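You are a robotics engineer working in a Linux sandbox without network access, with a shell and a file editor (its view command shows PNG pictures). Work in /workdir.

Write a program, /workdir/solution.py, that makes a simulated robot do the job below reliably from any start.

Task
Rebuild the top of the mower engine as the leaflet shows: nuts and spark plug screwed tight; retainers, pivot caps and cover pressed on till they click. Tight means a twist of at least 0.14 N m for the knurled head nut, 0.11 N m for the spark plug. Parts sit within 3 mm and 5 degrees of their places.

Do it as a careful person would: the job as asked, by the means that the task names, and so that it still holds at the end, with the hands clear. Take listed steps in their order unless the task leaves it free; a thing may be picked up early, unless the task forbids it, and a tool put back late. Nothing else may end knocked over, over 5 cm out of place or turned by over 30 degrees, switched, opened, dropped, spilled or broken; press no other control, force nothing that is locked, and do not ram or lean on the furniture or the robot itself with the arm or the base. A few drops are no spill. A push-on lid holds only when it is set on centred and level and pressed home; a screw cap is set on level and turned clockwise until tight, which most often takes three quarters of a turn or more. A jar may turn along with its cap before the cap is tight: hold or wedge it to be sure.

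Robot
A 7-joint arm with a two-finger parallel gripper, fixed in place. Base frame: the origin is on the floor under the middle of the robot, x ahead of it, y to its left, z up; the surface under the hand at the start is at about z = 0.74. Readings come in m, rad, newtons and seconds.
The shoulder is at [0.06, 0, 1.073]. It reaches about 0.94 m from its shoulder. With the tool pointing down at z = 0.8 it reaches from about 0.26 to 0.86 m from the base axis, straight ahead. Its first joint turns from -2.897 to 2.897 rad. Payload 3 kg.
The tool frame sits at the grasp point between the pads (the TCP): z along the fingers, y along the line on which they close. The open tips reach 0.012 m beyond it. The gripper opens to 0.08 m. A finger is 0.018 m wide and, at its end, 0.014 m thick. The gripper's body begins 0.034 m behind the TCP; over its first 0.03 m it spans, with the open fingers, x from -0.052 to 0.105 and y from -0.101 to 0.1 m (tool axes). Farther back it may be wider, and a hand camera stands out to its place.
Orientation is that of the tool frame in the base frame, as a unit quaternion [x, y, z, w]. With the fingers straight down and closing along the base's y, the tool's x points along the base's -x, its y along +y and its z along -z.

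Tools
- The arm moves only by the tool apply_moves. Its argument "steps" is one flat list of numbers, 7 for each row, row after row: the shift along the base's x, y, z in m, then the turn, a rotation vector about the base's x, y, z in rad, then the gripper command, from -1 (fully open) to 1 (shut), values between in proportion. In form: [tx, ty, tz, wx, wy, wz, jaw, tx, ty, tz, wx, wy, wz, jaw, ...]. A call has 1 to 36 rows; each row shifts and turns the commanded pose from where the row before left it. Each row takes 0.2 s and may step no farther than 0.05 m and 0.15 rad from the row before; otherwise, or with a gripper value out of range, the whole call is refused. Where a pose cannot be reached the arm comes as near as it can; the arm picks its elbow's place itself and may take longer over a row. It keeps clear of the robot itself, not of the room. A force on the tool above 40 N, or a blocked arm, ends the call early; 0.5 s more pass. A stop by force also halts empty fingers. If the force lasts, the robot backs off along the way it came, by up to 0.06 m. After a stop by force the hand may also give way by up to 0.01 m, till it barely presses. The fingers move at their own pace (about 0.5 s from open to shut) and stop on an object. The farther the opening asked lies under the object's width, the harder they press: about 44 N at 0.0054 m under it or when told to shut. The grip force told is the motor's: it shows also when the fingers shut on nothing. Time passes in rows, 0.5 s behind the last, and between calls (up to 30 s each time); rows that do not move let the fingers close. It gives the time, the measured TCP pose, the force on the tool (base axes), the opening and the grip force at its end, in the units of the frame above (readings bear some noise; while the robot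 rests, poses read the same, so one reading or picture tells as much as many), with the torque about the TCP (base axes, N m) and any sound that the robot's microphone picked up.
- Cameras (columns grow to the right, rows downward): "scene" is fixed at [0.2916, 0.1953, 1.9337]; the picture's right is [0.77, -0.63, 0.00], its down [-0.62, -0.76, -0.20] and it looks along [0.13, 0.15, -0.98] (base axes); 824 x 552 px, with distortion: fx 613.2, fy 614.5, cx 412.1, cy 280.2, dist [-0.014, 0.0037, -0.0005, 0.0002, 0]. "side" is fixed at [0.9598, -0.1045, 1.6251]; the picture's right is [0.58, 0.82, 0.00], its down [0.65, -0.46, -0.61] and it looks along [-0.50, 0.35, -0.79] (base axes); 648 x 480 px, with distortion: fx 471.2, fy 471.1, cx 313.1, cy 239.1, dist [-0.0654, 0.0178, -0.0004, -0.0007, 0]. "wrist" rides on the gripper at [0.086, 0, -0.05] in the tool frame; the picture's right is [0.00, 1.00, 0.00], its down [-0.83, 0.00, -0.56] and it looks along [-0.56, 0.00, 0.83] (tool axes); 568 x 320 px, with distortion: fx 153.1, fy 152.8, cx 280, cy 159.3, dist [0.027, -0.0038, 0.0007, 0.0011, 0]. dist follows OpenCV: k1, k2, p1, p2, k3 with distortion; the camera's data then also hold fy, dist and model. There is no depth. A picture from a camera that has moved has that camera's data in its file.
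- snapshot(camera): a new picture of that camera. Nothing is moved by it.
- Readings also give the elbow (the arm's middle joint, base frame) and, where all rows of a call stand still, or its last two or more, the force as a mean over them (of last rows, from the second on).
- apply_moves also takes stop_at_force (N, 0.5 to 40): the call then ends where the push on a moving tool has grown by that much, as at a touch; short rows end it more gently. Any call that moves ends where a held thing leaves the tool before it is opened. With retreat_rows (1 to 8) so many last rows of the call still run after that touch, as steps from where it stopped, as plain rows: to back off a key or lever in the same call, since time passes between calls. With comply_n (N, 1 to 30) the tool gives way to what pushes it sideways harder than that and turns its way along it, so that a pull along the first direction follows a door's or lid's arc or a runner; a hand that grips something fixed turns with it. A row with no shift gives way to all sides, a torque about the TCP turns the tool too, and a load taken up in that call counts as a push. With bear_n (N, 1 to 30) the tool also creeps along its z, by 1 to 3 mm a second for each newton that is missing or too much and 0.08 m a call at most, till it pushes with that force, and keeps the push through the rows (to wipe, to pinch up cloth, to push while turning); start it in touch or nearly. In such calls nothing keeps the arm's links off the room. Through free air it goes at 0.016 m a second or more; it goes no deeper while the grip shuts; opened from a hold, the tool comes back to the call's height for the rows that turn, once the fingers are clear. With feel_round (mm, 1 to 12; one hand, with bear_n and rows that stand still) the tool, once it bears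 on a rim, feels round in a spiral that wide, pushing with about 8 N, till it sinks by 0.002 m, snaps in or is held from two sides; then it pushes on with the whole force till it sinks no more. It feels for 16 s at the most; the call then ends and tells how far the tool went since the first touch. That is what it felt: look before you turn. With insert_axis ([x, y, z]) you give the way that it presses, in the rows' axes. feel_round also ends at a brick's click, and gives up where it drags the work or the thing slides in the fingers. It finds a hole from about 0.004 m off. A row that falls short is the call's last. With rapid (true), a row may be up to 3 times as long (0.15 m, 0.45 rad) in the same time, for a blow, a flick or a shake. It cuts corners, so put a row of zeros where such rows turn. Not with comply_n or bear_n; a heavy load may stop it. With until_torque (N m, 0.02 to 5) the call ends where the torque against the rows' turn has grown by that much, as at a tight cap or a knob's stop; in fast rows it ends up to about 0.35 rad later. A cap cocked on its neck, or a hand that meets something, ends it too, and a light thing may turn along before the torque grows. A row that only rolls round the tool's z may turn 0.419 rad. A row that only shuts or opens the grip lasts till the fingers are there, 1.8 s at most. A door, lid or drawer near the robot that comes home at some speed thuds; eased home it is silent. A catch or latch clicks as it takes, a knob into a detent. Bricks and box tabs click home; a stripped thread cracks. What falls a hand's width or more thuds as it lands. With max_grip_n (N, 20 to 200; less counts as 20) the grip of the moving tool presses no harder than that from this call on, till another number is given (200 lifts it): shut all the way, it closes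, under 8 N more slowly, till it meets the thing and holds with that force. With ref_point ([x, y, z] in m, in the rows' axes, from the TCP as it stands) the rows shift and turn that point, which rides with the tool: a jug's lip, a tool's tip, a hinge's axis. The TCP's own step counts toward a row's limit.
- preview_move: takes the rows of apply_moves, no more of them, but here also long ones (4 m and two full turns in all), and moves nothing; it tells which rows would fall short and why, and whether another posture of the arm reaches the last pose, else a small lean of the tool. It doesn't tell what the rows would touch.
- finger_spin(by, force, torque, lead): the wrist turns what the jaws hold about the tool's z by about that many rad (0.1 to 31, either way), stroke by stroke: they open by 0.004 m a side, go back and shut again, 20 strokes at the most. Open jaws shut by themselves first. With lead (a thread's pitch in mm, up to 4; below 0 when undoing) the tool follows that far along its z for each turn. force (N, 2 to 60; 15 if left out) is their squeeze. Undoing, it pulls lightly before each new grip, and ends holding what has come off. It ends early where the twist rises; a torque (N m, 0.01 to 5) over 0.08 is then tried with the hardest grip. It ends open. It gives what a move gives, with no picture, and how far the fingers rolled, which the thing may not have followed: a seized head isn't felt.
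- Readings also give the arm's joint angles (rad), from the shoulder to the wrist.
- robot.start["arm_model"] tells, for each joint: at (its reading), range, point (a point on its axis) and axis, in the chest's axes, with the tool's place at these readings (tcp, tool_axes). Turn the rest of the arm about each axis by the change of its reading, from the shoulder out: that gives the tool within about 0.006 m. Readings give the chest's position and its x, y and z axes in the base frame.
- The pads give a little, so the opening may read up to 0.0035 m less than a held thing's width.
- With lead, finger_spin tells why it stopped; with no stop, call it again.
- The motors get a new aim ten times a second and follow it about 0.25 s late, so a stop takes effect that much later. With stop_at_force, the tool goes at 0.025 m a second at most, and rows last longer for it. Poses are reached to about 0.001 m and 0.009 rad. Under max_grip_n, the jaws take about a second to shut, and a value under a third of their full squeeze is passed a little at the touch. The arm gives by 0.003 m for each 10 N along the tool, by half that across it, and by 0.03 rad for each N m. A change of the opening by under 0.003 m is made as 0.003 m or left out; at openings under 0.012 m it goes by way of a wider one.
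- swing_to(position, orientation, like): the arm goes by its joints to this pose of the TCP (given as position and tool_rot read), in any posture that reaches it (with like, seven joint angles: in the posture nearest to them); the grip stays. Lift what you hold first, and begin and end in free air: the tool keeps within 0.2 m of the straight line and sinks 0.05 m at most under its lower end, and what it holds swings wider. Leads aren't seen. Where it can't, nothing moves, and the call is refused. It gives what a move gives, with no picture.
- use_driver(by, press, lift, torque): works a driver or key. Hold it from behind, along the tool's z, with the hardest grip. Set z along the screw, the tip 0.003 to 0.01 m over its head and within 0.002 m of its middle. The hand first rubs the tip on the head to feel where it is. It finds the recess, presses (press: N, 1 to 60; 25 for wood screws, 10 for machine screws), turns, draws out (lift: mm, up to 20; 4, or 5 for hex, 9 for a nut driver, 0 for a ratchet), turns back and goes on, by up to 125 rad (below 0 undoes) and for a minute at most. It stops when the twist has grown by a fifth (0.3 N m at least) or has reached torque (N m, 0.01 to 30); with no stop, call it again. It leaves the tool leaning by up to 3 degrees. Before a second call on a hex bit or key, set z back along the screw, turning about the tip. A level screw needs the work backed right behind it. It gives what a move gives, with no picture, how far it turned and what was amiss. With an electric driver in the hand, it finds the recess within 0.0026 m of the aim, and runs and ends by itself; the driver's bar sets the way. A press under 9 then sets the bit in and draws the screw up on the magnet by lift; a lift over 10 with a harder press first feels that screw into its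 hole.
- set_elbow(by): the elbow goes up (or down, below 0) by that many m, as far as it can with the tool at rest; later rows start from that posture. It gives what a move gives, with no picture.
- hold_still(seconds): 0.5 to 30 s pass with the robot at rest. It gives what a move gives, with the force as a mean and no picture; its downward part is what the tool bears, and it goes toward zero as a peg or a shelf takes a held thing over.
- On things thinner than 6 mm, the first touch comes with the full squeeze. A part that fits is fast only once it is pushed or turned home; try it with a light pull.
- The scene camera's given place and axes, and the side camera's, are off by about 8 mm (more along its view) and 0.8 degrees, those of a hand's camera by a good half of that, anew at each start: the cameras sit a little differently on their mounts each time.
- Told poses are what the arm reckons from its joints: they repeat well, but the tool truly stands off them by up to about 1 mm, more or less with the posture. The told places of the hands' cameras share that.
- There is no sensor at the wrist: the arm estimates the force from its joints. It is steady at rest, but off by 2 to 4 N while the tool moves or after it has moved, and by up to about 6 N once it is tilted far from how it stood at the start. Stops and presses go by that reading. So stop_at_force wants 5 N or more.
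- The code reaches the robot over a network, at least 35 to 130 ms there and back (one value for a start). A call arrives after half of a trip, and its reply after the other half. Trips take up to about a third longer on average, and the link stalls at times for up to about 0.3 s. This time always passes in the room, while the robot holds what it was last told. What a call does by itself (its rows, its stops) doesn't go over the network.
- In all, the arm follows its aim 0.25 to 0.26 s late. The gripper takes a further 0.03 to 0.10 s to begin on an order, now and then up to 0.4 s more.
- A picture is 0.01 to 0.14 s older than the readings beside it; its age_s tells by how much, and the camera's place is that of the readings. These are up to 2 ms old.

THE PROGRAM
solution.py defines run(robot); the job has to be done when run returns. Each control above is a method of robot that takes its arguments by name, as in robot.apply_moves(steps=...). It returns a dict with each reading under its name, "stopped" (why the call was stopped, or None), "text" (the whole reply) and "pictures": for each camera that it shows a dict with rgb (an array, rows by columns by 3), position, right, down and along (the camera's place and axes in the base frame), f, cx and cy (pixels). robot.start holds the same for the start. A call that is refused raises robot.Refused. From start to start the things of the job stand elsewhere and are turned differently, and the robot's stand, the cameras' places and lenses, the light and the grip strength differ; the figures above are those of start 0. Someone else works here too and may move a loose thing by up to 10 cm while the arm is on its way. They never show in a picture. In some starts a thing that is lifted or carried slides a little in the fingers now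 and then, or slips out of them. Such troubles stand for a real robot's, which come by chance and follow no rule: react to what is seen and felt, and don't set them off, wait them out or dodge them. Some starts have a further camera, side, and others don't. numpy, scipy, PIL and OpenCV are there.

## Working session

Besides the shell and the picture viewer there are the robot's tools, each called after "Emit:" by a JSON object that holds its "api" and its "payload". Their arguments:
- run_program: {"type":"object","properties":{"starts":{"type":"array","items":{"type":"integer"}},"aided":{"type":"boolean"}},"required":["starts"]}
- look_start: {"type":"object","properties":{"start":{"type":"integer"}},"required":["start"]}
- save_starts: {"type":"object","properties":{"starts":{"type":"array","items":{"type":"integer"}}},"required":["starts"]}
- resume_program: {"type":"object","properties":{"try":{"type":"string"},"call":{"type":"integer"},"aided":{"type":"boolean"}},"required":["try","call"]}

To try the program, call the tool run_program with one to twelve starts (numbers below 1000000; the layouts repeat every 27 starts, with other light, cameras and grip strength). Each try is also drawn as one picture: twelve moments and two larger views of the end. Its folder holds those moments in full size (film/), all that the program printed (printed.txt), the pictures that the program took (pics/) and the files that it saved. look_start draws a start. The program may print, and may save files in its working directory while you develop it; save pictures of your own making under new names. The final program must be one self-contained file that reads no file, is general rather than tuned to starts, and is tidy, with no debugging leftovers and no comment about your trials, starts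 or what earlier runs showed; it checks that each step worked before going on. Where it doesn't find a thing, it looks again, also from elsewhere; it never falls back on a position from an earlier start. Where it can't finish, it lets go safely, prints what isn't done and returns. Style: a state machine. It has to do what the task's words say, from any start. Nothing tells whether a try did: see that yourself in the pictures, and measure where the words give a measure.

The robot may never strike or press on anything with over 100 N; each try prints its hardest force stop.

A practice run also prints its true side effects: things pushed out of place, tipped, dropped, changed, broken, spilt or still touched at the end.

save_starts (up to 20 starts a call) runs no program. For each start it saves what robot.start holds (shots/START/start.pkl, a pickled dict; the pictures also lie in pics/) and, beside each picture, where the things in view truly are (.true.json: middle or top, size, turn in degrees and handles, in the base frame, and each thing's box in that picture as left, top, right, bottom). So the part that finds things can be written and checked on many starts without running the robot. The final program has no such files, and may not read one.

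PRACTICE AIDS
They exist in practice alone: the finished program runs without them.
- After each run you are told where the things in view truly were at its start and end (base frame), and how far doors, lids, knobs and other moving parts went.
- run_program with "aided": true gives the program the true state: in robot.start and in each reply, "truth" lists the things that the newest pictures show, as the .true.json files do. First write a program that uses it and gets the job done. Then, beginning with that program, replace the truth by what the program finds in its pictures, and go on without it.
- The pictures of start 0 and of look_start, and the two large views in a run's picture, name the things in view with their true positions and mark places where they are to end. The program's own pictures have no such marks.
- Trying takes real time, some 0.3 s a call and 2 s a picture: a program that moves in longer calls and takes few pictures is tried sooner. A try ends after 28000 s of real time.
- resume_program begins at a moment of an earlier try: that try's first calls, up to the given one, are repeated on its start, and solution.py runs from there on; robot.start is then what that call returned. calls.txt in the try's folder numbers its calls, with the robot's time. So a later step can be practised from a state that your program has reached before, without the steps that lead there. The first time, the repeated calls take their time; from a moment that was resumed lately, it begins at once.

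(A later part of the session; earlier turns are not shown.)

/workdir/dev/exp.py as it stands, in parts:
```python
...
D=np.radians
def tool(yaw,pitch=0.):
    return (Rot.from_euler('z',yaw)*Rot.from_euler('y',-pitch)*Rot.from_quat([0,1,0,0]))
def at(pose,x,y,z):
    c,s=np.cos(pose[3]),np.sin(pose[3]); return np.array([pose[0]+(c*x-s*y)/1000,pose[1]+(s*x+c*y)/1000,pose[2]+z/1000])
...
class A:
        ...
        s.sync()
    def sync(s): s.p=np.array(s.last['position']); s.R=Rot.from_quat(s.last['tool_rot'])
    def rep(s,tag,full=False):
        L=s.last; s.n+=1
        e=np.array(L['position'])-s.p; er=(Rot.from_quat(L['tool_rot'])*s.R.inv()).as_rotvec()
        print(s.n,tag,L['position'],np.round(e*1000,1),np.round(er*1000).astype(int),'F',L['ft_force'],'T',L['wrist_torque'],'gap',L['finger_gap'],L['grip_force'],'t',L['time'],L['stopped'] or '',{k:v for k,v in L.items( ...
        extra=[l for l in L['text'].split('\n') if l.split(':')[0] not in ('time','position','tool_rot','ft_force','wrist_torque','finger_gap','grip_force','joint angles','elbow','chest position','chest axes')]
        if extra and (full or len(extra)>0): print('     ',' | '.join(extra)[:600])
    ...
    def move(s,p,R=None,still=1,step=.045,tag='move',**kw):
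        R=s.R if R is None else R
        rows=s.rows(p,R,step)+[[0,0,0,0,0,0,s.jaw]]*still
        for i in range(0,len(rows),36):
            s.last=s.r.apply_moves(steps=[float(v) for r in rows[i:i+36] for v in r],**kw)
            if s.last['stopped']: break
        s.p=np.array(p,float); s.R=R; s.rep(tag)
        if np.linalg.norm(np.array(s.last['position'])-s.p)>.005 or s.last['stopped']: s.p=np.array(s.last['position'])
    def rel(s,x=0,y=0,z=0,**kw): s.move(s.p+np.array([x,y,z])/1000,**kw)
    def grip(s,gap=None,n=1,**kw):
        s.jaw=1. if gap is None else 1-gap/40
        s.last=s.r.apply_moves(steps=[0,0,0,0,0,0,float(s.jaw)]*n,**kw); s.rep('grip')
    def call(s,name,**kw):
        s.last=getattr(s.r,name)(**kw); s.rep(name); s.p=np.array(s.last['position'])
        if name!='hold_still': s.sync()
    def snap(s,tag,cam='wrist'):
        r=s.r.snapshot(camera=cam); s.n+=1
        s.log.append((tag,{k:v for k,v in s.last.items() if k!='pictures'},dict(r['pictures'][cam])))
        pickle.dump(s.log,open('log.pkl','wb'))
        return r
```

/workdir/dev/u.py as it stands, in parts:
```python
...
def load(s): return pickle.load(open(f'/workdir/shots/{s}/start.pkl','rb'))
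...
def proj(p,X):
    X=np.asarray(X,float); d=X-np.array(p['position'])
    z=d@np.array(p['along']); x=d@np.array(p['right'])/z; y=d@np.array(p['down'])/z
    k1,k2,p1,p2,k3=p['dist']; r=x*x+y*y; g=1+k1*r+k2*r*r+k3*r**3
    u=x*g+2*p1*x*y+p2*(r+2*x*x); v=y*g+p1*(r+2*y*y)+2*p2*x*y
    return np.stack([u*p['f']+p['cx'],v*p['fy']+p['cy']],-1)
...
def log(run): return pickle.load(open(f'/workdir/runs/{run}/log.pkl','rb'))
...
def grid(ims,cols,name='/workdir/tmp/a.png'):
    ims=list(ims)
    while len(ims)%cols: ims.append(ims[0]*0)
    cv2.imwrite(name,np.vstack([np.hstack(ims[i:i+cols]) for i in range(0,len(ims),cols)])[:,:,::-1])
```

View /workdir/tmp/a.png

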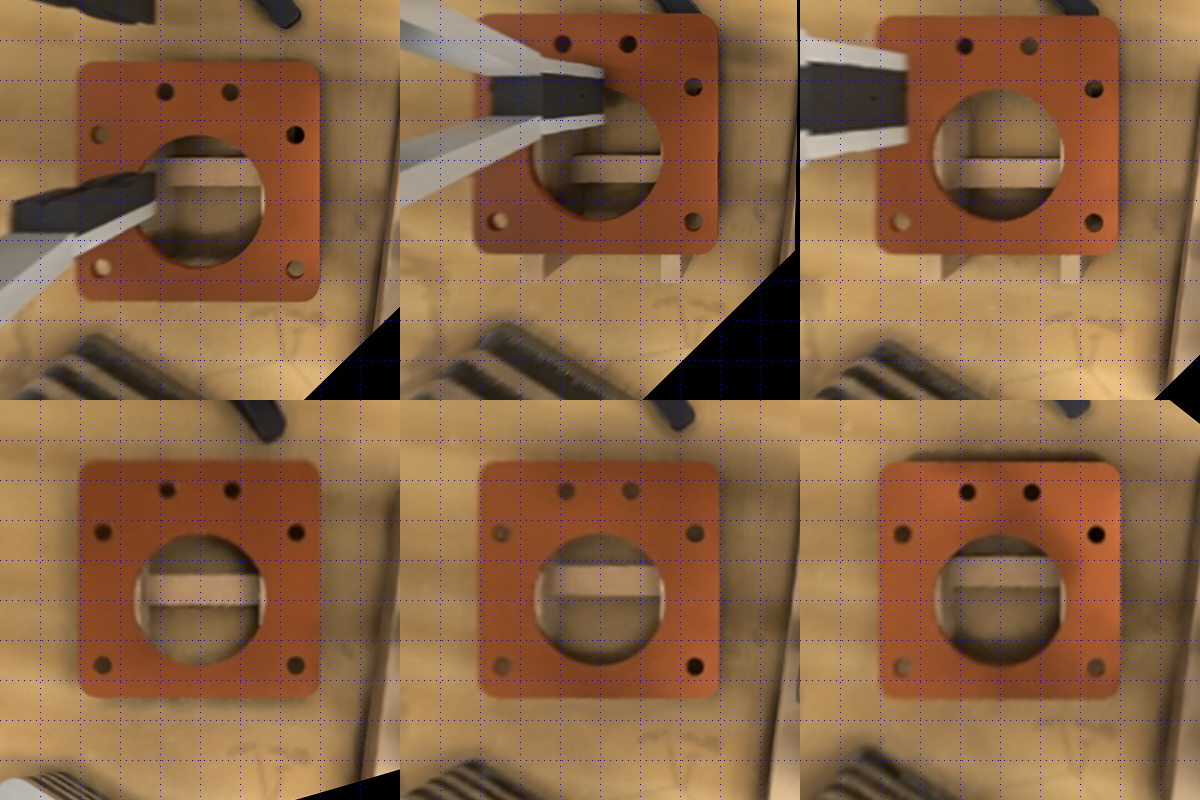

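```bash
cd /workdir; python - <<'E'
s=open('dev/exp.py').read()
s=s.replace("""'chest axes','truth','pictures')} or '')""","""'chest axes','truth','pictures','mean force',"joints allow a turn about the tool's z of")} or '')""")
s=s.replace("""'chest position','chest axes')]""","""'chest position','chest axes','mean force',"joints allow a turn about the tool's z of")]""")
open('dev/exp.py','w').write(s)
E
cat > solution.py <<'E'
import sys; sys.path.insert(0,'/workdir/dev')
from exp import *
def run(robot):
    a=A(robot)
    R=tool(GAS[3]+np.pi); a.jaw=1
    a.move(at(GAS,0,0,200),R)
    for x,y in [(0,0),(0,-14),(0,14),(16,0),(-16,0),(0,50)]:
        a.move(at(GAS,x,y,18),tag='-')
        a.move(at(GAS,x,y,2),step=.002,stop_at_force=5,tag=f'probe {x} {y}')
        a.move(at(GAS,x,y,18),tag='-')
    a.move(at(GAS,0,0,100)); a.snap('g')
E
```

```text
(no output)
```

Emit:
{"api": "run_program", "payload": {"starts": [3], "aided": true}}

```text
start 3: the program ran to its end; ended at 28 s after 21 calls; force stops 0; side effects: none; picture: runs/009_start3/film.png
truly, at the start (base frame, m): copper head gasket middle [0.325, 0.631, 0.755], turned -38.0 degrees; cylinder head middle [0.169, 0.53, 0.78], turned 110.0 degrees; push rod middle [0.677, 0.316, 0.808], turned -46.0 degrees; valve spring middle [0.6, 0.103, 0.75], turned 57.0 degrees; rocker arm middle [0.244, 0.834, 0.745], turned 172.0 degrees; push rod middle [0.712, 0.277, 0.808], turned -46.0 degrees; valve spring middle [0.673, 0.481, 0.75], turned -108.0 degrees; rocker arm middle [0.407, 0.706, 0.745], turned 1.0 degrees; knurled head nut middle [0.539, 0.266, 0.749], turned -26.0 degrees; knurled head nut middle [0.514, 0.223, 0.749], turned 132.0 degrees; knurled head nut middle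 [0.703, -0.018, 0.749], turned 86.0 degrees; knurled head nut middle [0.553, 0.21, 0.749], turned 41.0 degrees; spark plug middle [0.45, 0.205, 0.75], turned -124.0 degrees; spring retainer middle [0.557, 0.576, 0.744], turned 118.0 degrees; spring retainer middle [0.755, 0.442, 0.744], turned 97.0 degrees; red pivot cap middle [0.589, 0.148, 0.748], turned 51.0 degrees
truly, at the end (base frame, m): copper head gasket middle [0.326, 0.634, 0.755], turned -38.0 degrees; cylinder head middle [0.169, 0.53, 0.78], turned 110.0 degrees; push rod middle [0.677, 0.316, 0.808], turned -46.0 degrees; valve spring middle [0.6, 0.103, 0.75], turned 57.0 degrees; rocker arm middle [0.244, 0.834, 0.745], turned 172.0 degrees; push rod middle [0.712, 0.277, 0.808], turned -46.0 degrees; valve spring middle [0.673, 0.481, 0.75], turned -108.0 degrees; rocker arm middle [0.407, 0.706, 0.745], turned 1.0 degrees; knurled head nut middle [0.539, 0.266, 0.749], turned -26.0 degrees; knurled head nut middle [0.514, 0.223, 0.749], turned 132.0 degrees; knurled head nut middle [0.703, -0.018, 0.749], turned 86.0 degrees; knurled head nut middle [0.553, 0.21, 0.749], turned 41.0 degrees; spark plug middle [0.45, 0.205, 0.75], turned -124.0 degrees; spring retainer middle [0.557, 0.576, 0.744], turned 118.0 degrees; spring retainer middle [0.755, 0.442, 0.744], turned 97.0 degrees; red pivot cap middle [0.589, 0.148, 0.748], turned 51.0 degrees
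6 t 17.1  
12 probe 16 0 [0.3297, 0.6135, 0.7672] [ 0.  -0.  10.2] [-2  1 -4] F [0.6, 0.2, 1.5] T [-0.03, 0.12, -0.06] gap 0.0 24.6 t 18.7 stopped in row 5: the force on the tool changed by as much as was asked; the commanded pose now lies on the row's line, as far along as the tool got {'stopped in row 5': "the force on the tool changed by as much as was asked; the commanded pose now lies on the row's line, as far along as the tool got"}
      stopped in row 5: the force on the tool changed by as much as was asked; the commanded pose now lies on the row's line, as far along as the tool got
13 - [0.3297, 0.6132, 0.7728] [ 0.  -0.3 -0.2] [-2  1 -4] F [1.4, 1.6, 0.7] T [-0.1, 0.18, -0.2] gap 0.0 24.6 t 19.6  
14 - [0.3044, 0.6326, 0.7735] [ 0.1 -0.5  0.5] [-2  1 -4] F [-0.2, 1.4, -1.2] T [-0.12, -0.06, -0.13] gap 0.0 24.4 t 20.6  
15 probe -16 0 [0.3049, 0.6329, 0.7675] [ 0.6 -0.2 10.5] [-2  1 -4] F [0.9, 1.8, 0.1] T [-0.26, 0.09, -0.15] gap 0.0 24.4 t 22.4 stopped in row 6: the force on the tool changed by as much as was asked; the commanded pose now lies on the row's line, as far along as the tool got {'stopped in row 6': "the force on the tool changed by as much as was asked; the commanded pose now lies on the row's line, as far along as the tool got"}
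      stopped in row 6: the force on the tool changed by as much as was asked; the commanded pose now lies on the row's line, as far along as the tool got
16 - [0.3034, 0.6331, 0.7728] [-0.9  0.  -0.2] [-2  1 -4] F [1.0, 1.1, -0.9] T [-0.11, 0.08, -0.21] gap 0.0 25.0 t 23.3  
17 - [0.3469, 0.6625, 0.7731] [-0.6 -0.4  0.1] [-3  3 -4] F [2.0, 1.2, 0.2] T [-0.19, 0.25, 0.02] gap 0.0 24.8 t 24.5  
18 probe 0 50 [0.3467, 0.6626, 0.7672] [-0.8 -0.3 10.2] [-2  1 -4] F [0.3, 0.6, 0.9] T [-0.18, 0.13, -0.03] gap 0.0 25.2 t 26.0 stopped in row 5: the force on the tool changed by as much as was asked; the commanded pose now lies on the row's line, as far along as the tool got {'stopped in row 5': "the force on the tool changed by as much as was asked; the commanded pose now lies on the row's line, as far along as the tool got"}
      stopped in row 5: the force on the tool changed by as much as was asked; the commanded pose now lies on the row's line, as far along as the tool got
19 - [0.348, 0.6633, 0.7731] [0.5 0.4 0.1] [-2  1 -4] F [0.4, 0.9, -1.1] T [-0.16, 0.13, -0.08] gap 0.0 25.2 t 27.0  
20 move [0.3172, 0.6238, 0.8549] [ 0.2  0.5 -0.1] [-2  1 -4] F [0.7, 0.9, 0.2] T [-0.04, 0.04, -0.01] gap 0.0 24.7 t 28.3
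```

```bash
cd /workdir; grep -A1 probe $(ls -d runs/* | tail -1)/printed.txt | cut -c1-260
```

```text
3 probe 0 0 [0.318, 0.6229, 0.7675] [ 1.  -0.4 10.5] [-3  3 -2] F [0.4, 0.9, 1.1] T [0.01, 0.08, 0.15] gap 0.0 25.2 t 7.9 stopped in row 6: the force on the tool changed by as much as was asked; the commanded pose now lies on the row's line, as far along as th
      stopped in row 6: the force on the tool changed by as much as was asked; the commanded pose now lies on the row's line, as far along as the tool got
--
6 probe 0 -14 [0.3086, 0.6123, 0.7672] [ 0.1  0.1 10.2] [-3  3 -2] F [0.0, 1.9, 1.6] T [-0.17, 0.14, 0.13] gap 0.0 25.1 t 11.6 stopped in row 6: the force on the tool changed by as much as was asked; the commanded pose now lies on the row's line, as far along 
      stopped in row 6: the force on the tool changed by as much as was asked; the commanded pose now lies on the row's line, as far along as the tool got
--
9 probe 0 14 [0.325, 0.6343, 0.7673] [-0.5 -0.1 10.3] [-3  3 -2] F [-0.2, 1.2, 1.7] T [-0.04, 0.17, 0.09] gap 0.0 25.0 t 15.1 stopped in row 5: the force on the tool changed by as much as was asked; the commanded pose now lies on the row's line, as far along a
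      stopped in row 5: the force on the tool changed by as much as was asked; the commanded pose now lies on the row's line, as far along as the tool got
--
12 probe 16 0 [0.3297, 0.6135, 0.7672] [ 0.  -0.  10.2] [-2  1 -4] F [0.6, 0.2, 1.5] T [-0.03, 0.12, -0.06] gap 0.0 24.6 t 18.7 stopped in row 5: the force on the tool changed by as much as was asked; the commanded pose now lies on the row's line, as far along
      stopped in row 5: the force on the tool changed by as much as was asked; the commanded pose now lies on the row's line, as far along as the tool got
--
15 probe -16 0 [0.3049, 0.6329, 0.7675] [ 0.6 -0.2 10.5] [-2  1 -4] F [0.9, 1.8, 0.1] T [-0.26, 0.09, -0.15] gap 0.0 24.4 t 22.4 stopped in row 6: the force on the tool changed by as much as was asked; the commanded pose now lies on the row's line, as far alon
      stopped in row 6: the force on the tool changed by as much as was asked; the commanded pose now lies on the row's line, as far along as the tool got
--
18 probe 0 50 [0.3467, 0.6626, 0.7672] [-0.8 -0.3 10.2] [-2  1 -4] F [0.3, 0.6, 0.9] T [-0.18, 0.13, -0.03] gap 0.0 25.2 t 26.0 stopped in row 5: the force on the tool changed by as much as was asked; the commanded pose now lies on the row's line, as far along
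      stopped in row 5: the force on the tool changed by as much as was asked; the commanded pose now lies on the row's line, as far along as the tool got
```

```bash
cd /workdir; python - <<'E'
import sys; sys.path.insert(0,'dev')
from u import *
for s in (3,0,10):
    S=load(s); m=S['arm_model']
    if s==3:
        print(m.keys() if isinstance(m,dict) else type(m)); print(m)
    print(S['joint angles'],S['position'],S['chest position'],S['chest axes'],S['elbow'])
print([ (s,load(s)['chest position']) for s in range(0,40,3)])
E
```

```text
dict_keys(['at', 'range', 'point', 'axis', 'slides', 'tcp', 'tool_axes'])
{'at': [1.14598, -0.40038, 0.32899, 2.16718, 0.12933, 1.35839, 1.42227], 'range': [[-2.86234, 2.86234], [-1.72788, 1.72788], [-2.86234, 2.86234], [0.10472, 3.03687], [-2.86234, 2.86234], [-0.57596, 3.12414], [-3.64774, 2.07694]], 'point': [[0.06, 0.0, 0.0], [0.06, 0.0, 0.0], [0.0093, -0.1122, 0.291], [0.0146, -0.0357, 0.3214], [0.0618, 0.3542, 0.32], [0.0618, 0.3542, 0.32], [0.0747, 0.4411, 0.2128]], 'axis': [[0.0, 0.0, 1.0], [-0.9111, 0.4121, 0.0], [-0.1606, -0.3551, 0.9209], [-0.9849, 0.1188, -0.1259], [0.1437, 0.9666, -0.2121], [-0.9891, 0.1471, 0.0001], [-0.0003, -0.0013, -1.0]], 'slides': [False, False, False, False, False, False, False], 'tcp': [0.0747, 0.441, 0.1128], 'tool_axes': [[-1.0, -0.0009, 0.0003], [-0.0009, 1.0, -0.0013], [-0.0003, -0.0013, -1.0]]}
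[1.147, -0.4, 0.33, 2.168, 0.129, 1.358, 1.422] [0.0746, 0.4409, 1.1858] [-0.0002, 0.0001, 1.073] [[1.0, 0.0002, 0.0], [-0.0002, 1.0, 0.0], [0.0, 0.0, 1.0]] [0.0149, -0.0359, 1.3941]
[0.826, -0.22, 0.03, 2.213, 0.007, 1.148, 0.853] [0.376, 0.3662, 1.1101] [-0.0001, -0.0, 1.0728] [[1.0, 0.0, 0.0], [0.0, 1.0, 0.0], [0.0, 0.0, 1.0]] [0.0661, 0.0101, 1.3992]
[-0.585, -0.675, -0.274, 2.519, -0.175, 1.283, -0.747] [0.2759, -0.281, 1.1318] [-0.0, 0.0001, 1.073] [[1.0, -0.0004, 0.0], [0.0004, 1.0, 0.0], [0.0, 0.0, 1.0]] [-0.0649, 0.0559, 1.3691]
[(0, [-0.0001, -0.0, 1.0728]), (3, [-0.0002, 0.0001, 1.073]), (6, [0.0001, 0.0, 1.073]), (9, [-0.0001, 0.0001, 1.0731]), (12, [-0.0001, -0.0, 1.073]), (15, [0.0001, 0.0004, 1.0729]), (18, [-0.0, 0.0001, 1.073]), (21, [-0.0002, -0.0001, 1.073]), (24, [-0.0001, -0.0, 1.0732]), (27, [-0.0, -0.0001, 1.0731]), (30, [-0.0, 0.0001, 1.0729]), (33, [0.0, 0.0, 1.0729]), (36, [0.0, -0.0001, 1.073]), (39, [0.0, -0.0001, 1.0728])]
```

```bash
cd /workdir; python - <<'E'
import sys; sys.path.insert(0,'dev')
from u import *
ims=[]
for s in range(27):
    S=load(s); im=cv2.resize(S['pictures']['wrist']['rgb'],(284,160),interpolation=cv2.INTER_AREA); cv2.putText(im,str(s),(3,15),0,.6,(255,0,0),2); ims.append(im)
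    print(s,S['position'],S['tool_rot'],end=' | ')
grid(ims,5)
E
```

```text
0 [0.376, 0.3662, 1.1101] [0.0, 1.0, 0.0, 0.0] | 1 [0.4905, 0.1863, 1.1701] [0.0, 1.0, 0.0, 0.0] | 2 [0.3981, -0.1358, 1.1863] [0.0, 1.0, -0.001, -0.001] | 3 [0.0746, 0.4409, 1.1858] [-0.001, 1.0, -0.001, 0.0] | 4 [0.2231, 0.4852, 1.1407] [0.001, 1.0, 0.0, 0.0] | 5 [0.4928, -0.1001, 1.1395] [0.001, 1.0, 0.0, 0.0] | 6 [0.3027, 0.4604, 1.097] [0.0, 1.0, 0.0, 0.0] | 7 [-0.055, 0.3863, 1.1031] [0.0, 1.0, 0.0, 0.0] | 8 [0.3452, 0.162, 1.1553] [0.0, 1.0, -0.001, 0.0] | 9 [0.4024, 0.129, 1.0833] [0.0, 1.0, 0.0, 0.001] | 10 [0.2759, -0.281, 1.1318] [0.002, 1.0, 0.001, 0.001] | 11 [0.1956, 0.4902, 1.0836] [0.0, 1.0, 0.0, 0.0] | 12 [0.3804, -0.1598, 1.1036] [0.0, 1.0, -0.001, 0.0] | 13 [0.0408, 0.3957, 1.1877] [0.0, 1.0, 0.0, 0.0] | 14 [0.2935, 0.4768, 1.1439] [0.0, 1.0, 0.0, 0.0] | 15 [0.4196, -0.049, 1.1199] [0.001, 1.0, 0.0, -0.001] | 16 [0.4783, 0.0807, 1.1167] [0.0, 1.0, 0.0, 0.0] | 17 [0.3115, 0.4652, 1.086] [0.0, 1.0, 0.0, 0.0] | 18 [0.2554, -0.3093, 1.1734] [0.001, 1.0, 0.001, 0.0] | 19 [0.3315, -0.3545, 1.1716] [0.0, 1.0, 0.0, 0.0] | 20 [0.4606, -0.0733, 1.1698] [0.0, 1.0, -0.001, -0.001] | 21 [0.4077, 0.0586, 1.1732] [0.0, 1.0, 0.0, 0.0] | 22 [0.3525, 0.302, 1.1652] [-0.001, 1.0, 0.001, -0.002] | 23 [0.1156, 0.5042, 1.0911] [0.0, 1.0, 0.0, 0.0] | 24 [0.4015, 0.0451, 1.1855] [0.0, 1.0, 0.0, 0.0] | 25 [0.3741, 0.3083, 1.087] [0.001, 1.0, -0.001, 0.0] | 26 [0.537, -0.0089, 1.1621] [0.0, 1.0, 0.0, 0.0] | 
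```

View /workdir/tmp/a.png

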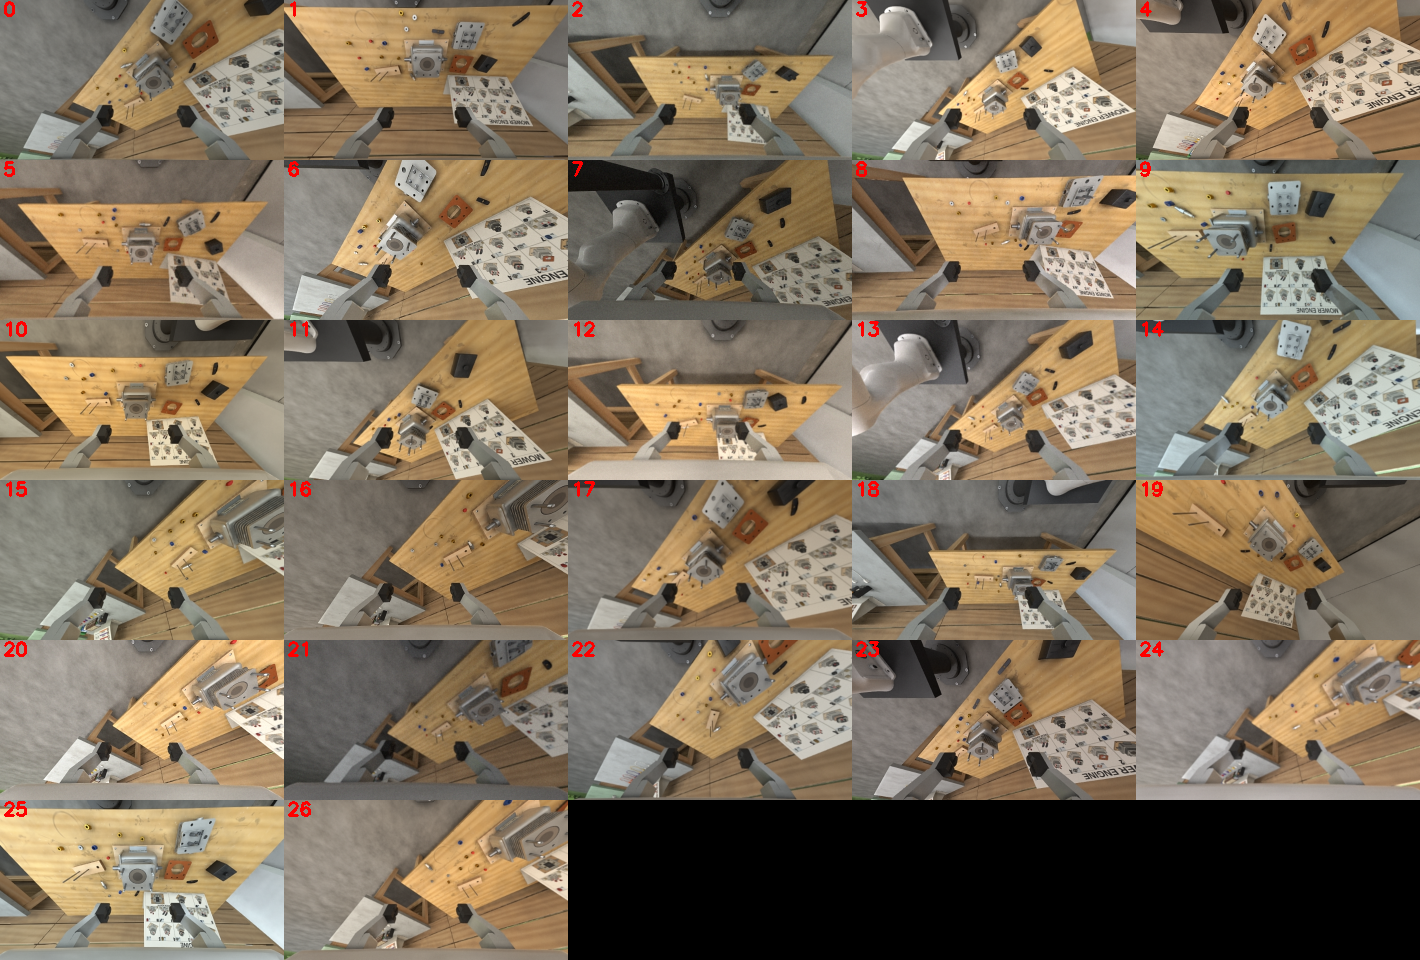

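```bash
cd /workdir; python - <<'E'
s=open('dev/exp.py').read()
s=s.replace("L['stopped'] or '',{k:v for k,v in L.items() if k not in","(L['stopped'] or '')[:60],{k:v for k,v in L.items() if not k.startswith('stopped') and k not in")
s=s.replace("if l.split(':')[0] not in","if not l.startswith('stopped in row') and l.split(':')[0] not in")
s+='''
    def path(s,pts,tag='path',**kw):
        rows=[]
        for p,R,gap in pts:
            if gap is not None: s.jaw=float(np.clip(1-gap/40,-1,1))
            rows+=s.rows(p,R,.045); s.p=np.array(p,float); s.R=R
        rows+=[[0,0,0,0,0,0,s.jaw]]
        s.last=s.r.apply_moves(steps=[float(v) for r in rows for v in r],**kw); s.rep(tag)
'''
open('dev/exp.py','w').write(s)
E
cat > solution.py <<'E'
import sys; sys.path.insert(0,'/workdir/dev')
from exp import *
def pose(F,P,th,gap,y=10):
    z=np.array([np.cos(th),-np.sin(th)]); u=np.array([np.sin(th),np.cos(th)])
    t=np.array(P)-12*z+gap/2*u
    R=Rot.from_euler('z',F[3])*Rot.from_euler('y',-(np.pi/2-th))*tool(np.pi/2)
    return at(F,t[0],y,t[1]),R,gap
def run(robot):
    a=A(robot); F=np.r_[GAS[:2],.74,GAS[3]]; th=D(55)
    a.move(*pose(F,(-70,200),th,80)[:2])
    a.move(*pose(F,(-68,30),th,80)[:2]); a.snap('a')
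    a.move(*pose(F,(-68,9),th,80)[:2],step=.005)
    a.move(*pose(F,(-54,9),th,80)[:2],step=.004); a.snap('b'); a.snap('b','side')
    z=np.array([np.cos(th),-np.sin(th)])
    def E(al):
        return (np.array([40,14])+100*np.array([-np.cos(al),np.sin(al)]) if al<D(44) else np.array([54.4,0])+120*np.array([-np.cos(al),np.sin(al)]))+[3+6*al,0]
    a.path([pose(F,E(D(al))+6*z,th,80) for al in range(2,26,2)]); a.snap('c'); a.snap('c','side')
    a.path([pose(F,E(D(al))+6*z,th,80) for al in range(26,56,2)]); a.snap('d'); a.snap('d','side')
    P=E(D(54))+6*z
    a.path([pose(F,P+k*z,th,80) for k in range(2,12,2)]); a.snap('e')
    P=P+10*z
    a.path([pose(F,P,th,g) for g in range(72,0,-8)]); a.grip(max_grip_n=200); a.snap('f'); a.snap('f','side')
    a.rel(z=40,step=.01); a.call('hold_still',seconds=.5); a.snap('g'); a.snap('g','side')
E
```

```text
(no output)
```

Emit:
{"api": "run_program", "payload": {"starts": [3], "aided": true}}

```text
start 3: the program ran to its end; ended at 23 s after 23 calls; force stops 0; side effects: none; picture: runs/010_start3/film.png
truly, at the start (base frame, m): copper head gasket middle [0.325, 0.631, 0.755], turned -38.0 degrees; cylinder head middle [0.169, 0.53, 0.78], turned 110.0 degrees; push rod middle [0.677, 0.316, 0.808], turned -46.0 degrees; valve spring middle [0.6, 0.103, 0.75], turned 57.0 degrees; rocker arm middle [0.244, 0.834, 0.745], turned 172.0 degrees; push rod middle [0.712, 0.277, 0.808], turned -46.0 degrees; valve spring middle [0.673, 0.481, 0.75], turned -108.0 degrees; rocker arm middle [0.407, 0.706, 0.745], turned 1.0 degrees; knurled head nut middle [0.539, 0.266, 0.749], turned -26.0 degrees; knurled head nut middle [0.514, 0.223, 0.749], turned 132.0 degrees; knurled head nut middle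 [0.703, -0.018, 0.749], turned 86.0 degrees; knurled head nut middle [0.553, 0.21, 0.749], turned 41.0 degrees; spark plug middle [0.45, 0.205, 0.75], turned -124.0 degrees; spring retainer middle [0.557, 0.576, 0.744], turned 118.0 degrees; spring retainer middle [0.755, 0.442, 0.744], turned 97.0 degrees; red pivot cap middle [0.589, 0.148, 0.748], turned 51.0 degrees
truly, at the end (base frame, m): copper head gasket middle [0.33, 0.627, 0.755], turned -38.0 degrees; cylinder head middle [0.169, 0.53, 0.78], turned 110.0 degrees; push rod middle [0.677, 0.316, 0.808], turned -46.0 degrees; valve spring middle [0.6, 0.103, 0.75], turned 57.0 degrees; rocker arm middle [0.244, 0.834, 0.745], turned 172.0 degrees; push rod middle [0.712, 0.277, 0.808], turned -46.0 degrees; valve spring middle [0.673, 0.481, 0.75], turned -108.0 degrees; rocker arm middle [0.407, 0.706, 0.745], turned 1.0 degrees; knurled head nut middle [0.539, 0.266, 0.749], turned -26.0 degrees; knurled head nut middle [0.514, 0.223, 0.749], turned 132.0 degrees; knurled head nut middle [0.703, -0.018, 0.749], turned 86.0 degrees; knurled head nut middle [0.553, 0.21, 0.749], turned 41.0 degrees; spark plug middle [0.45, 0.205, 0.75], turned -124.0 degrees; spring retainer middle [0.557, 0.576, 0.744], turned 118.0 degrees; spring retainer middle [0.755, 0.442, 0.744], turned 97.0 degrees; red pivot cap middle [0.589, 0.148, 0.748], turned 51.0 degrees
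1 move [0.2878, 0.658, 0.9717] [-0.3 -0.1 -1.1] [-4  5 -5] F [1.7, 0.7, -0.2] T [-0.14, 0.31, -0.14] gap 0.08 0.0 t 2.6  
2 move [0.2896, 0.6562, 0.8024] [-0.1 -0.7 -0.4] [-1  2 -6] F [0.1, 0.1, 1.0] T [0.0, 0.15, 0.09] gap 0.08 0.0 t 4.1  
4 move [0.2897, 0.6566, 0.7821] [-0.  -0.3  0.3] [-1  2 -6] F [1.4, 1.6, 0.6] T [-0.23, 0.16, -0.01] gap 0.08 0.1 t 6.0  
5 move [0.3012, 0.6483, 0.7819] [ 0.4 -0.1  0.1] [-1  2 -6] F [1.1, 1.3, 0.5] T [-0.21, 0.15, 0.15] gap 0.08 0.0 t 7.5  
8 path [0.31, 0.6411, 0.8227] [-0.  -0.2  0.2] [-1  2 -6] F [1.7, 1.6, 1.0] T [-0.13, 0.31, 0.03] gap 0.08 0.1 t 10.9  
11 path [0.3405, 0.6182, 0.8647] [ 0.1  0.3 -0.2] [-1  2 -6] F [0.6, 1.6, 0.8] T [-0.27, 0.17, 0.01] gap 0.08 0.1 t 14.8  
14 path [0.3454, 0.6145, 0.8568] [0.4 0.1 0.1] [-1  2 -6] F [1.2, 0.6, 0.1] T [-0.23, 0.11, -0.01] gap 0.08 0.0 t 16.7  
16 path [0.3215, 0.6328, 0.8359] [-0.1  0.4 -0.2] [0 5 2] F [1.6, 0.6, 0.6] T [-0.08, 0.23, -0.07] gap 0.0088 0.1 t 19.3  
17 grip [0.3216, 0.6327, 0.8359] [ 0.   0.3 -0.2] [0 5 2] F [1.7, 0.7, 0.7] T [-0.08, 0.24, -0.07] gap 0.0 33.8 t 20.1  
20 move [0.3215, 0.6322, 0.876] [-0.1 -0.2 -0.1] [0 5 2] F [1.6, 1.7, -0.5] T [-0.32, 0.08, -0.24] gap 0.0 33.3 t 22.0  
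21 hold_still [0.3215, 0.6322, 0.8759] [-0.1 -0.2 -0.2] [0 5 2] F [1.7, 1.7, -0.5] T [-0.31, 0.1, -0.24] gap 0.0 33.1 t 23.1
```

```bash
cd /workdir; cat > dev/show.py <<'E'
import sys,pickle,cv2,numpy as np,glob
sys.path.insert(0,'/workdir/dev')
from u import *
# usage: show.py run|last tags|indices scale cols [half]; fixed cameras are cropped round the TCP
run=sorted(glob.glob('/workdir/runs/*'))[-1].split('/')[-1] if sys.argv[1]=='last' else sys.argv[1]
L=log(run)
sel=sys.argv[2].split(','); sc=float(sys.argv[3]) if len(sys.argv)>3 else 1.7; cols=int(sys.argv[4]) if len(sys.argv)>4 else 2
half=float(sys.argv[5]) if len(sys.argv)>5 else 80
ims=[]
for i,(tag,r,p) in enumerate(L):
    if tag in sel or str(i) in sel or sel==['all']:
        im=p['rgb']
        if im.shape[1]!=568:
            c=proj(p,np.array(r['position'])); im=cv2.getRectSubPix(im,(int(half*2*568/320),int(half*2)),(float(c[0]),float(c[1])))
        elif len(sys.argv)>6:
            z=float(sys.argv[6]); im=cv2.getRectSubPix(im,(int(568/z),int(320/z)),(284,min(200,320-160/z)))
        im=cv2.resize(im,(int(568*sc),int(320*sc)),interpolation=cv2.INTER_CUBIC)
        cv2.putText(im,f'{i} {tag}',(5,20),0,.7,(255,255,0),2); ims.append(im)
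grid(ims,cols)
E
python dev/show.py last 1,2,3,4,5,6,8,9,10,11 .8 2
```

```text
(no output)
```

View /workdir/tmp/a.png

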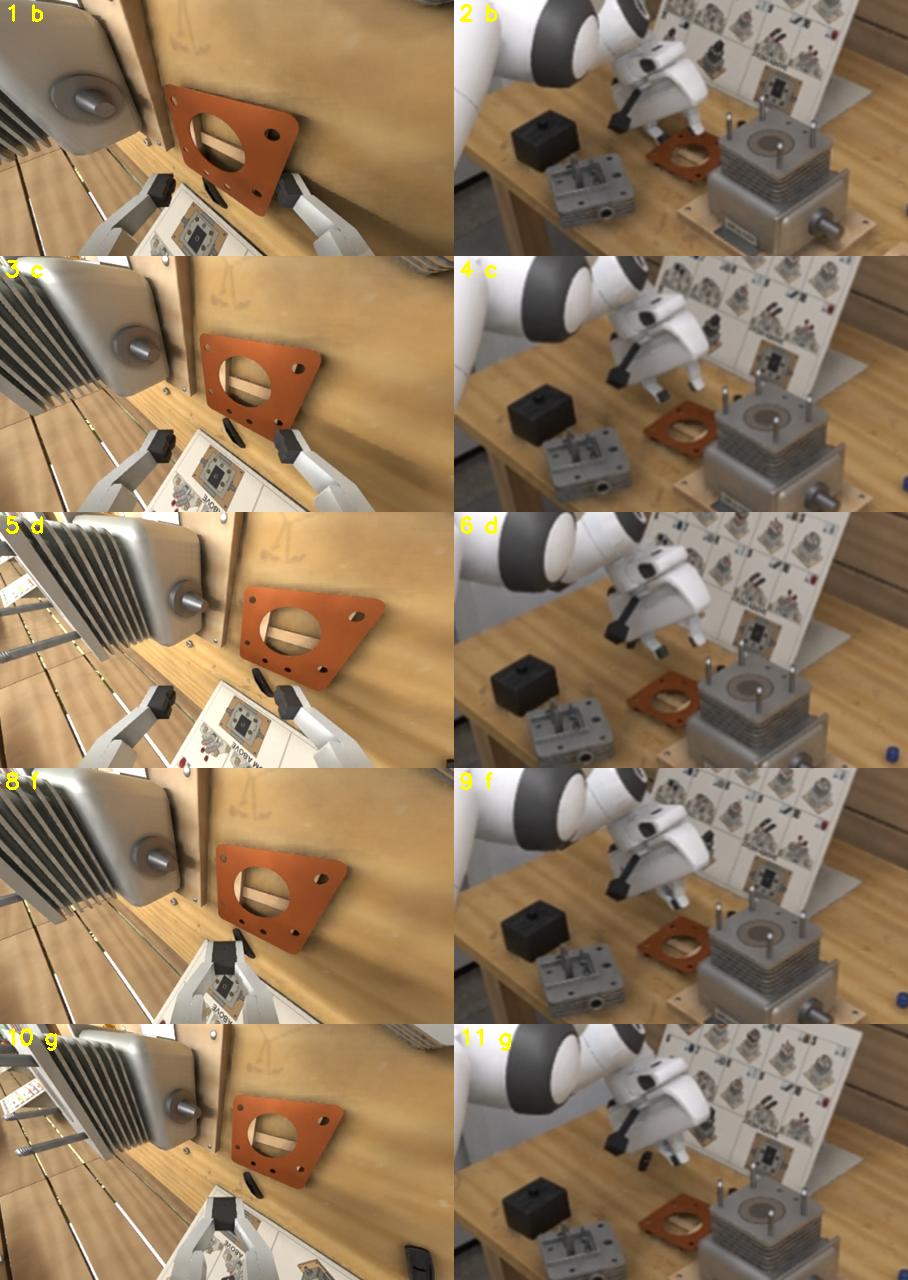

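```bash
cd /workdir; cat > solution.py <<'E'
import sys; sys.path.insert(0,'/workdir/dev')
from exp import *
def pose(F,P,th,gap,y=10):
    z=np.array([np.cos(th),-np.sin(th)]); u=np.array([np.sin(th),np.cos(th)])
    t=np.array(P)-12*z+gap/2*u
    R=Rot.from_euler('z',F[3])*Rot.from_euler('y',-(np.pi/2-th))*tool(np.pi/2)
    return at(F,t[0],y,t[1]),R,gap
def run(robot):
    a=A(robot); F=np.r_[GAS[:2],.74,GAS[3]]; th=D(50)
    a.move(*pose(F,(-70,200),th,80)[:2])
    a.move(*pose(F,(-68,20),th,80)[:2])
    a.move(*pose(F,(-68,0),th,80)[:2],step=.002,stop_at_force=5); a.snap('a')
    h=(a.p[2]-pose(F,(-68,0),th,80)[0][2])*1000; print('tip corner height at touch',h)
    for P in [(-58,h+.7),(-54,h+.7),(-53,h+4),(-52,h+8),(-50,h+14),(-48,h+22),(-45,h+30)]:
        a.move(*pose(F,P,th,80)[:2],step=.002); a.snap('%d %d'%P)
E
```

```text
(no output)
```

Emit:
{"api": "run_program", "payload": {"starts": [3], "aided": true}}

```text
start 3: the program ran to its end; ended at 18 s after 18 calls; force stops 0; side effects: none; picture: runs/011_start3/film.png
truly, at the start (base frame, m): copper head gasket middle [0.325, 0.631, 0.755], turned -38.0 degrees; cylinder head middle [0.169, 0.53, 0.78], turned 110.0 degrees; push rod middle [0.677, 0.316, 0.808], turned -46.0 degrees; valve spring middle [0.6, 0.103, 0.75], turned 57.0 degrees; rocker arm middle [0.244, 0.834, 0.745], turned 172.0 degrees; push rod middle [0.712, 0.277, 0.808], turned -46.0 degrees; valve spring middle [0.673, 0.481, 0.75], turned -108.0 degrees; rocker arm middle [0.407, 0.706, 0.745], turned 1.0 degrees; knurled head nut middle [0.539, 0.266, 0.749], turned -26.0 degrees; knurled head nut middle [0.514, 0.223, 0.749], turned 132.0 degrees; knurled head nut middle [0.703, -0.018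, 0.749], turned 86.0 degrees; knurled head nut middle [0.553, 0.21, 0.749], turned 41.0 degrees; spark plug middle [0.45, 0.205, 0.75], turned -124.0 degrees; spring retainer middle [0.557, 0.576, 0.744], turned 118.0 degrees; spring retainer middle [0.755, 0.442, 0.744], turned 97.0 degrees; red pivot cap middle [0.589, 0.148, 0.748], turned 51.0 degrees
truly, at the end (base frame, m): copper head gasket middle [0.333, 0.625, 0.755], turned -38.0 degrees; cylinder head middle [0.169, 0.53, 0.78], turned 110.0 degrees; push rod middle [0.677, 0.316, 0.808], turned -46.0 degrees; valve spring middle [0.6, 0.103, 0.75], turned 57.0 degrees; rocker arm middle [0.244, 0.834, 0.745], turned 172.0 degrees; push rod middle [0.712, 0.277, 0.808], turned -46.0 degrees; valve spring middle [0.673, 0.481, 0.75], turned -108.0 degrees; rocker arm middle [0.407, 0.706, 0.745], turned 1.0 degrees; knurled head nut middle [0.539, 0.266, 0.749], turned -26.0 degrees; knurled head nut middle [0.514, 0.223, 0.749], turned 132.0 degrees; knurled head nut middle [0.703, -0.018, 0.749], turned 86.0 degrees; knurled head nut middle [0.553, 0.21, 0.749], turned 41.0 degrees; spark plug middle [0.45, 0.205, 0.75], turned -124.0 degrees; spring retainer middle [0.557, 0.576, 0.744], turned 118.0 degrees; spring retainer middle [0.755, 0.442, 0.744], turned 97.0 degrees; red pivot cap middle [0.589, 0.148, 0.748], turned 51.0 degrees
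1 move [0.2866, 0.6595, 0.9747] [ 0.8 -0.4 -0.2] [0 0 0] F [1.9, 0.5, 0.2] T [-0.11, 0.32, -0.13] gap 0.08 0.0 t 2.6  
2 move [0.2869, 0.6585, 0.7946] [-0.5 -0.2 -0.3] [ 0 -2  1] F [0.2, 0.8, 0.1] T [-0.14, 0.12, 0.06] gap 0.08 0.0 t 4.3  
3 move [0.2875, 0.6584, 0.7841] [ 0.1 -0.3  9.2] [2 1 0] F [1.6, 0.8, 1.5] T [-0.17, 0.24, 0.06] gap 0.08 0.0 t 6.5 stopped in row 8: the force on the tool changed by as much a 
tip corner height at touch 9.195962295110771
5 move [0.2958, 0.6524, 0.7841] [ 0.5 -0.2 -0.7] [ 0 -2  1] F [1.4, 1.2, 0.3] T [-0.31, 0.22, 0.02] gap 0.08 0.0 t 8.4  
7 move [0.299, 0.6501, 0.7843] [ 0.5 -0.1 -0.5] [ 0 -2  1] F [1.2, 1.4, 0.6] T [-0.26, 0.31, 0.0] gap 0.08 0.1 t 9.6  
9 move [0.2993, 0.6495, 0.7877] [ 0.  -0.1 -0.4] [ 0 -2  1] F [2.0, 1.8, 1.1] T [-0.26, 0.37, -0.07] gap 0.08 0.0 t 10.8  
11 move [0.3003, 0.649, 0.7912] [ 0.2  0.  -0.9] [ 0 -2  1] F [1.6, 1.2, 1.7] T [-0.19, 0.44, 0.01] gap 0.08 0.0 t 12.2  
13 move [0.3025, 0.6476, 0.7973] [ 0.8 -0.1 -0.8] [ 0 -2  1] F [0.6, 0.8, -0.2] T [-0.25, 0.24, 0.08] gap 0.08 0.1 t 13.9  
15 move [0.304, 0.6467, 0.8051] [ 0.8  0.2 -1. ] [ 0 -2  1] F [1.2, 1.3, 0.0] T [-0.24, 0.32, -0.05] gap 0.08 0.0 t 15.7  
17 move [0.3061, 0.6448, 0.8139] [ 0.5  0.1 -0.2] [ 0 -2  1] F [1.1, 2.2, 0.0] T [-0.29, 0.15, -0.15] gap 0.08 0.0 t 17.5
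```

```bash
cd /workdir; python - <<'E'
import sys,glob; sys.path.insert(0,'dev')
from u import *
L=log(sorted(glob.glob('/workdir/runs/*'))[-1].split('/')[-1])
ims=[]
for t,r,p in L:
    im=cv2.resize(p['rgb'][130:290,290:450],None,fx=2.2,fy=2.2,interpolation=cv2.INTER_CUBIC); cv2.putText(im,t,(5,20),0,.7,(255,255,0),2); ims.append(im)
grid(ims,4)
E
```

```text
(no output)
```

View /workdir/tmp/a.png

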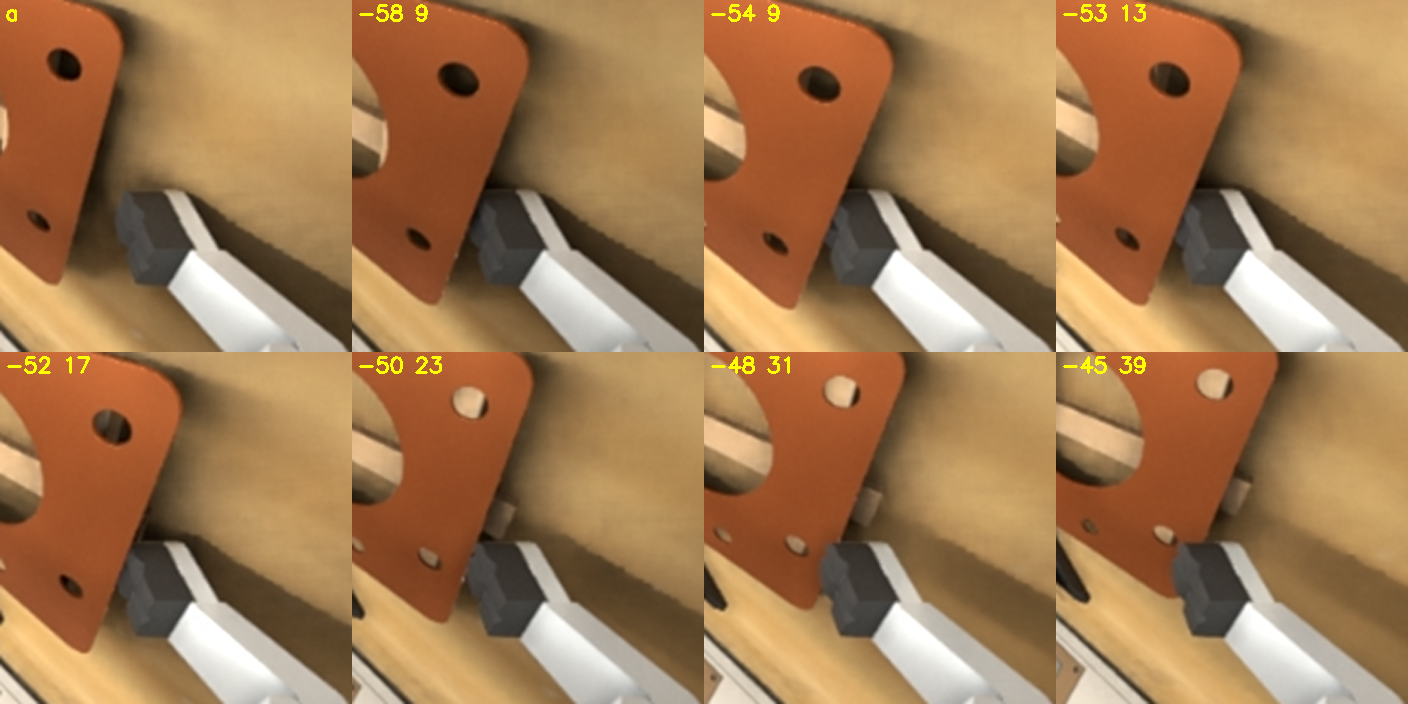

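```bash
cd /workdir; cat > solution.py <<'E'
import sys; sys.path.insert(0,'/workdir/dev')
from exp import *
def pose(F,P,th,gap,y=10):
    z=np.array([np.cos(th),-np.sin(th)]); u=np.array([np.sin(th),np.cos(th)])
    t=np.array(P)-12*z+gap/2*u
    R=Rot.from_euler('z',F[3])*Rot.from_euler('y',-(np.pi/2-th))*tool(np.pi/2)
    return at(F,t[0],y,t[1]),R,gap
def run(robot):
    a=A(robot); F=np.r_[GAS[:2],.74,GAS[3]]; th=D(52)
    a.jaw=1
    a.move(at(F,10,10,200),tool(F[3]+np.pi/2))
    a.move(at(F,10,10,34))
    a.move(at(F,10,10,20),step=.002,stop_at_force=5)
    a.move(at(F,-26,10,(a.p[2]-.74)*1000),step=.003,bear_n=6); a.snap('drag')
    a.p=np.array(a.last['position']); a.jaw=-1
    a.rel(z=50); a.snap('up'); a.snap('up','side')
    a.move(*pose(F,(-110,60),th,80)[:2])
    a.move(*pose(F,(-106,11),th,80)[:2],step=.01); a.snap('a')
    z=np.array([np.cos(th),-np.sin(th)])
    def E(al): return np.array([30,7])+119*np.array([-np.cos(al),np.sin(al)])
    a.move(*pose(F,E(D(6.7))+12*z,th,80)[:2],step=.002,stop_at_force=6); a.snap('b')
    a.path([pose(F,E(D(al))+12*z,th,80) for al in range(8,28,2)]); a.snap('c'); a.snap('c','side')
    a.path([pose(F,E(D(al))+12*z,th,80) for al in range(28,54,2)]); a.snap('d'); a.snap('d','side')
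E
```

```text
(no output)
```

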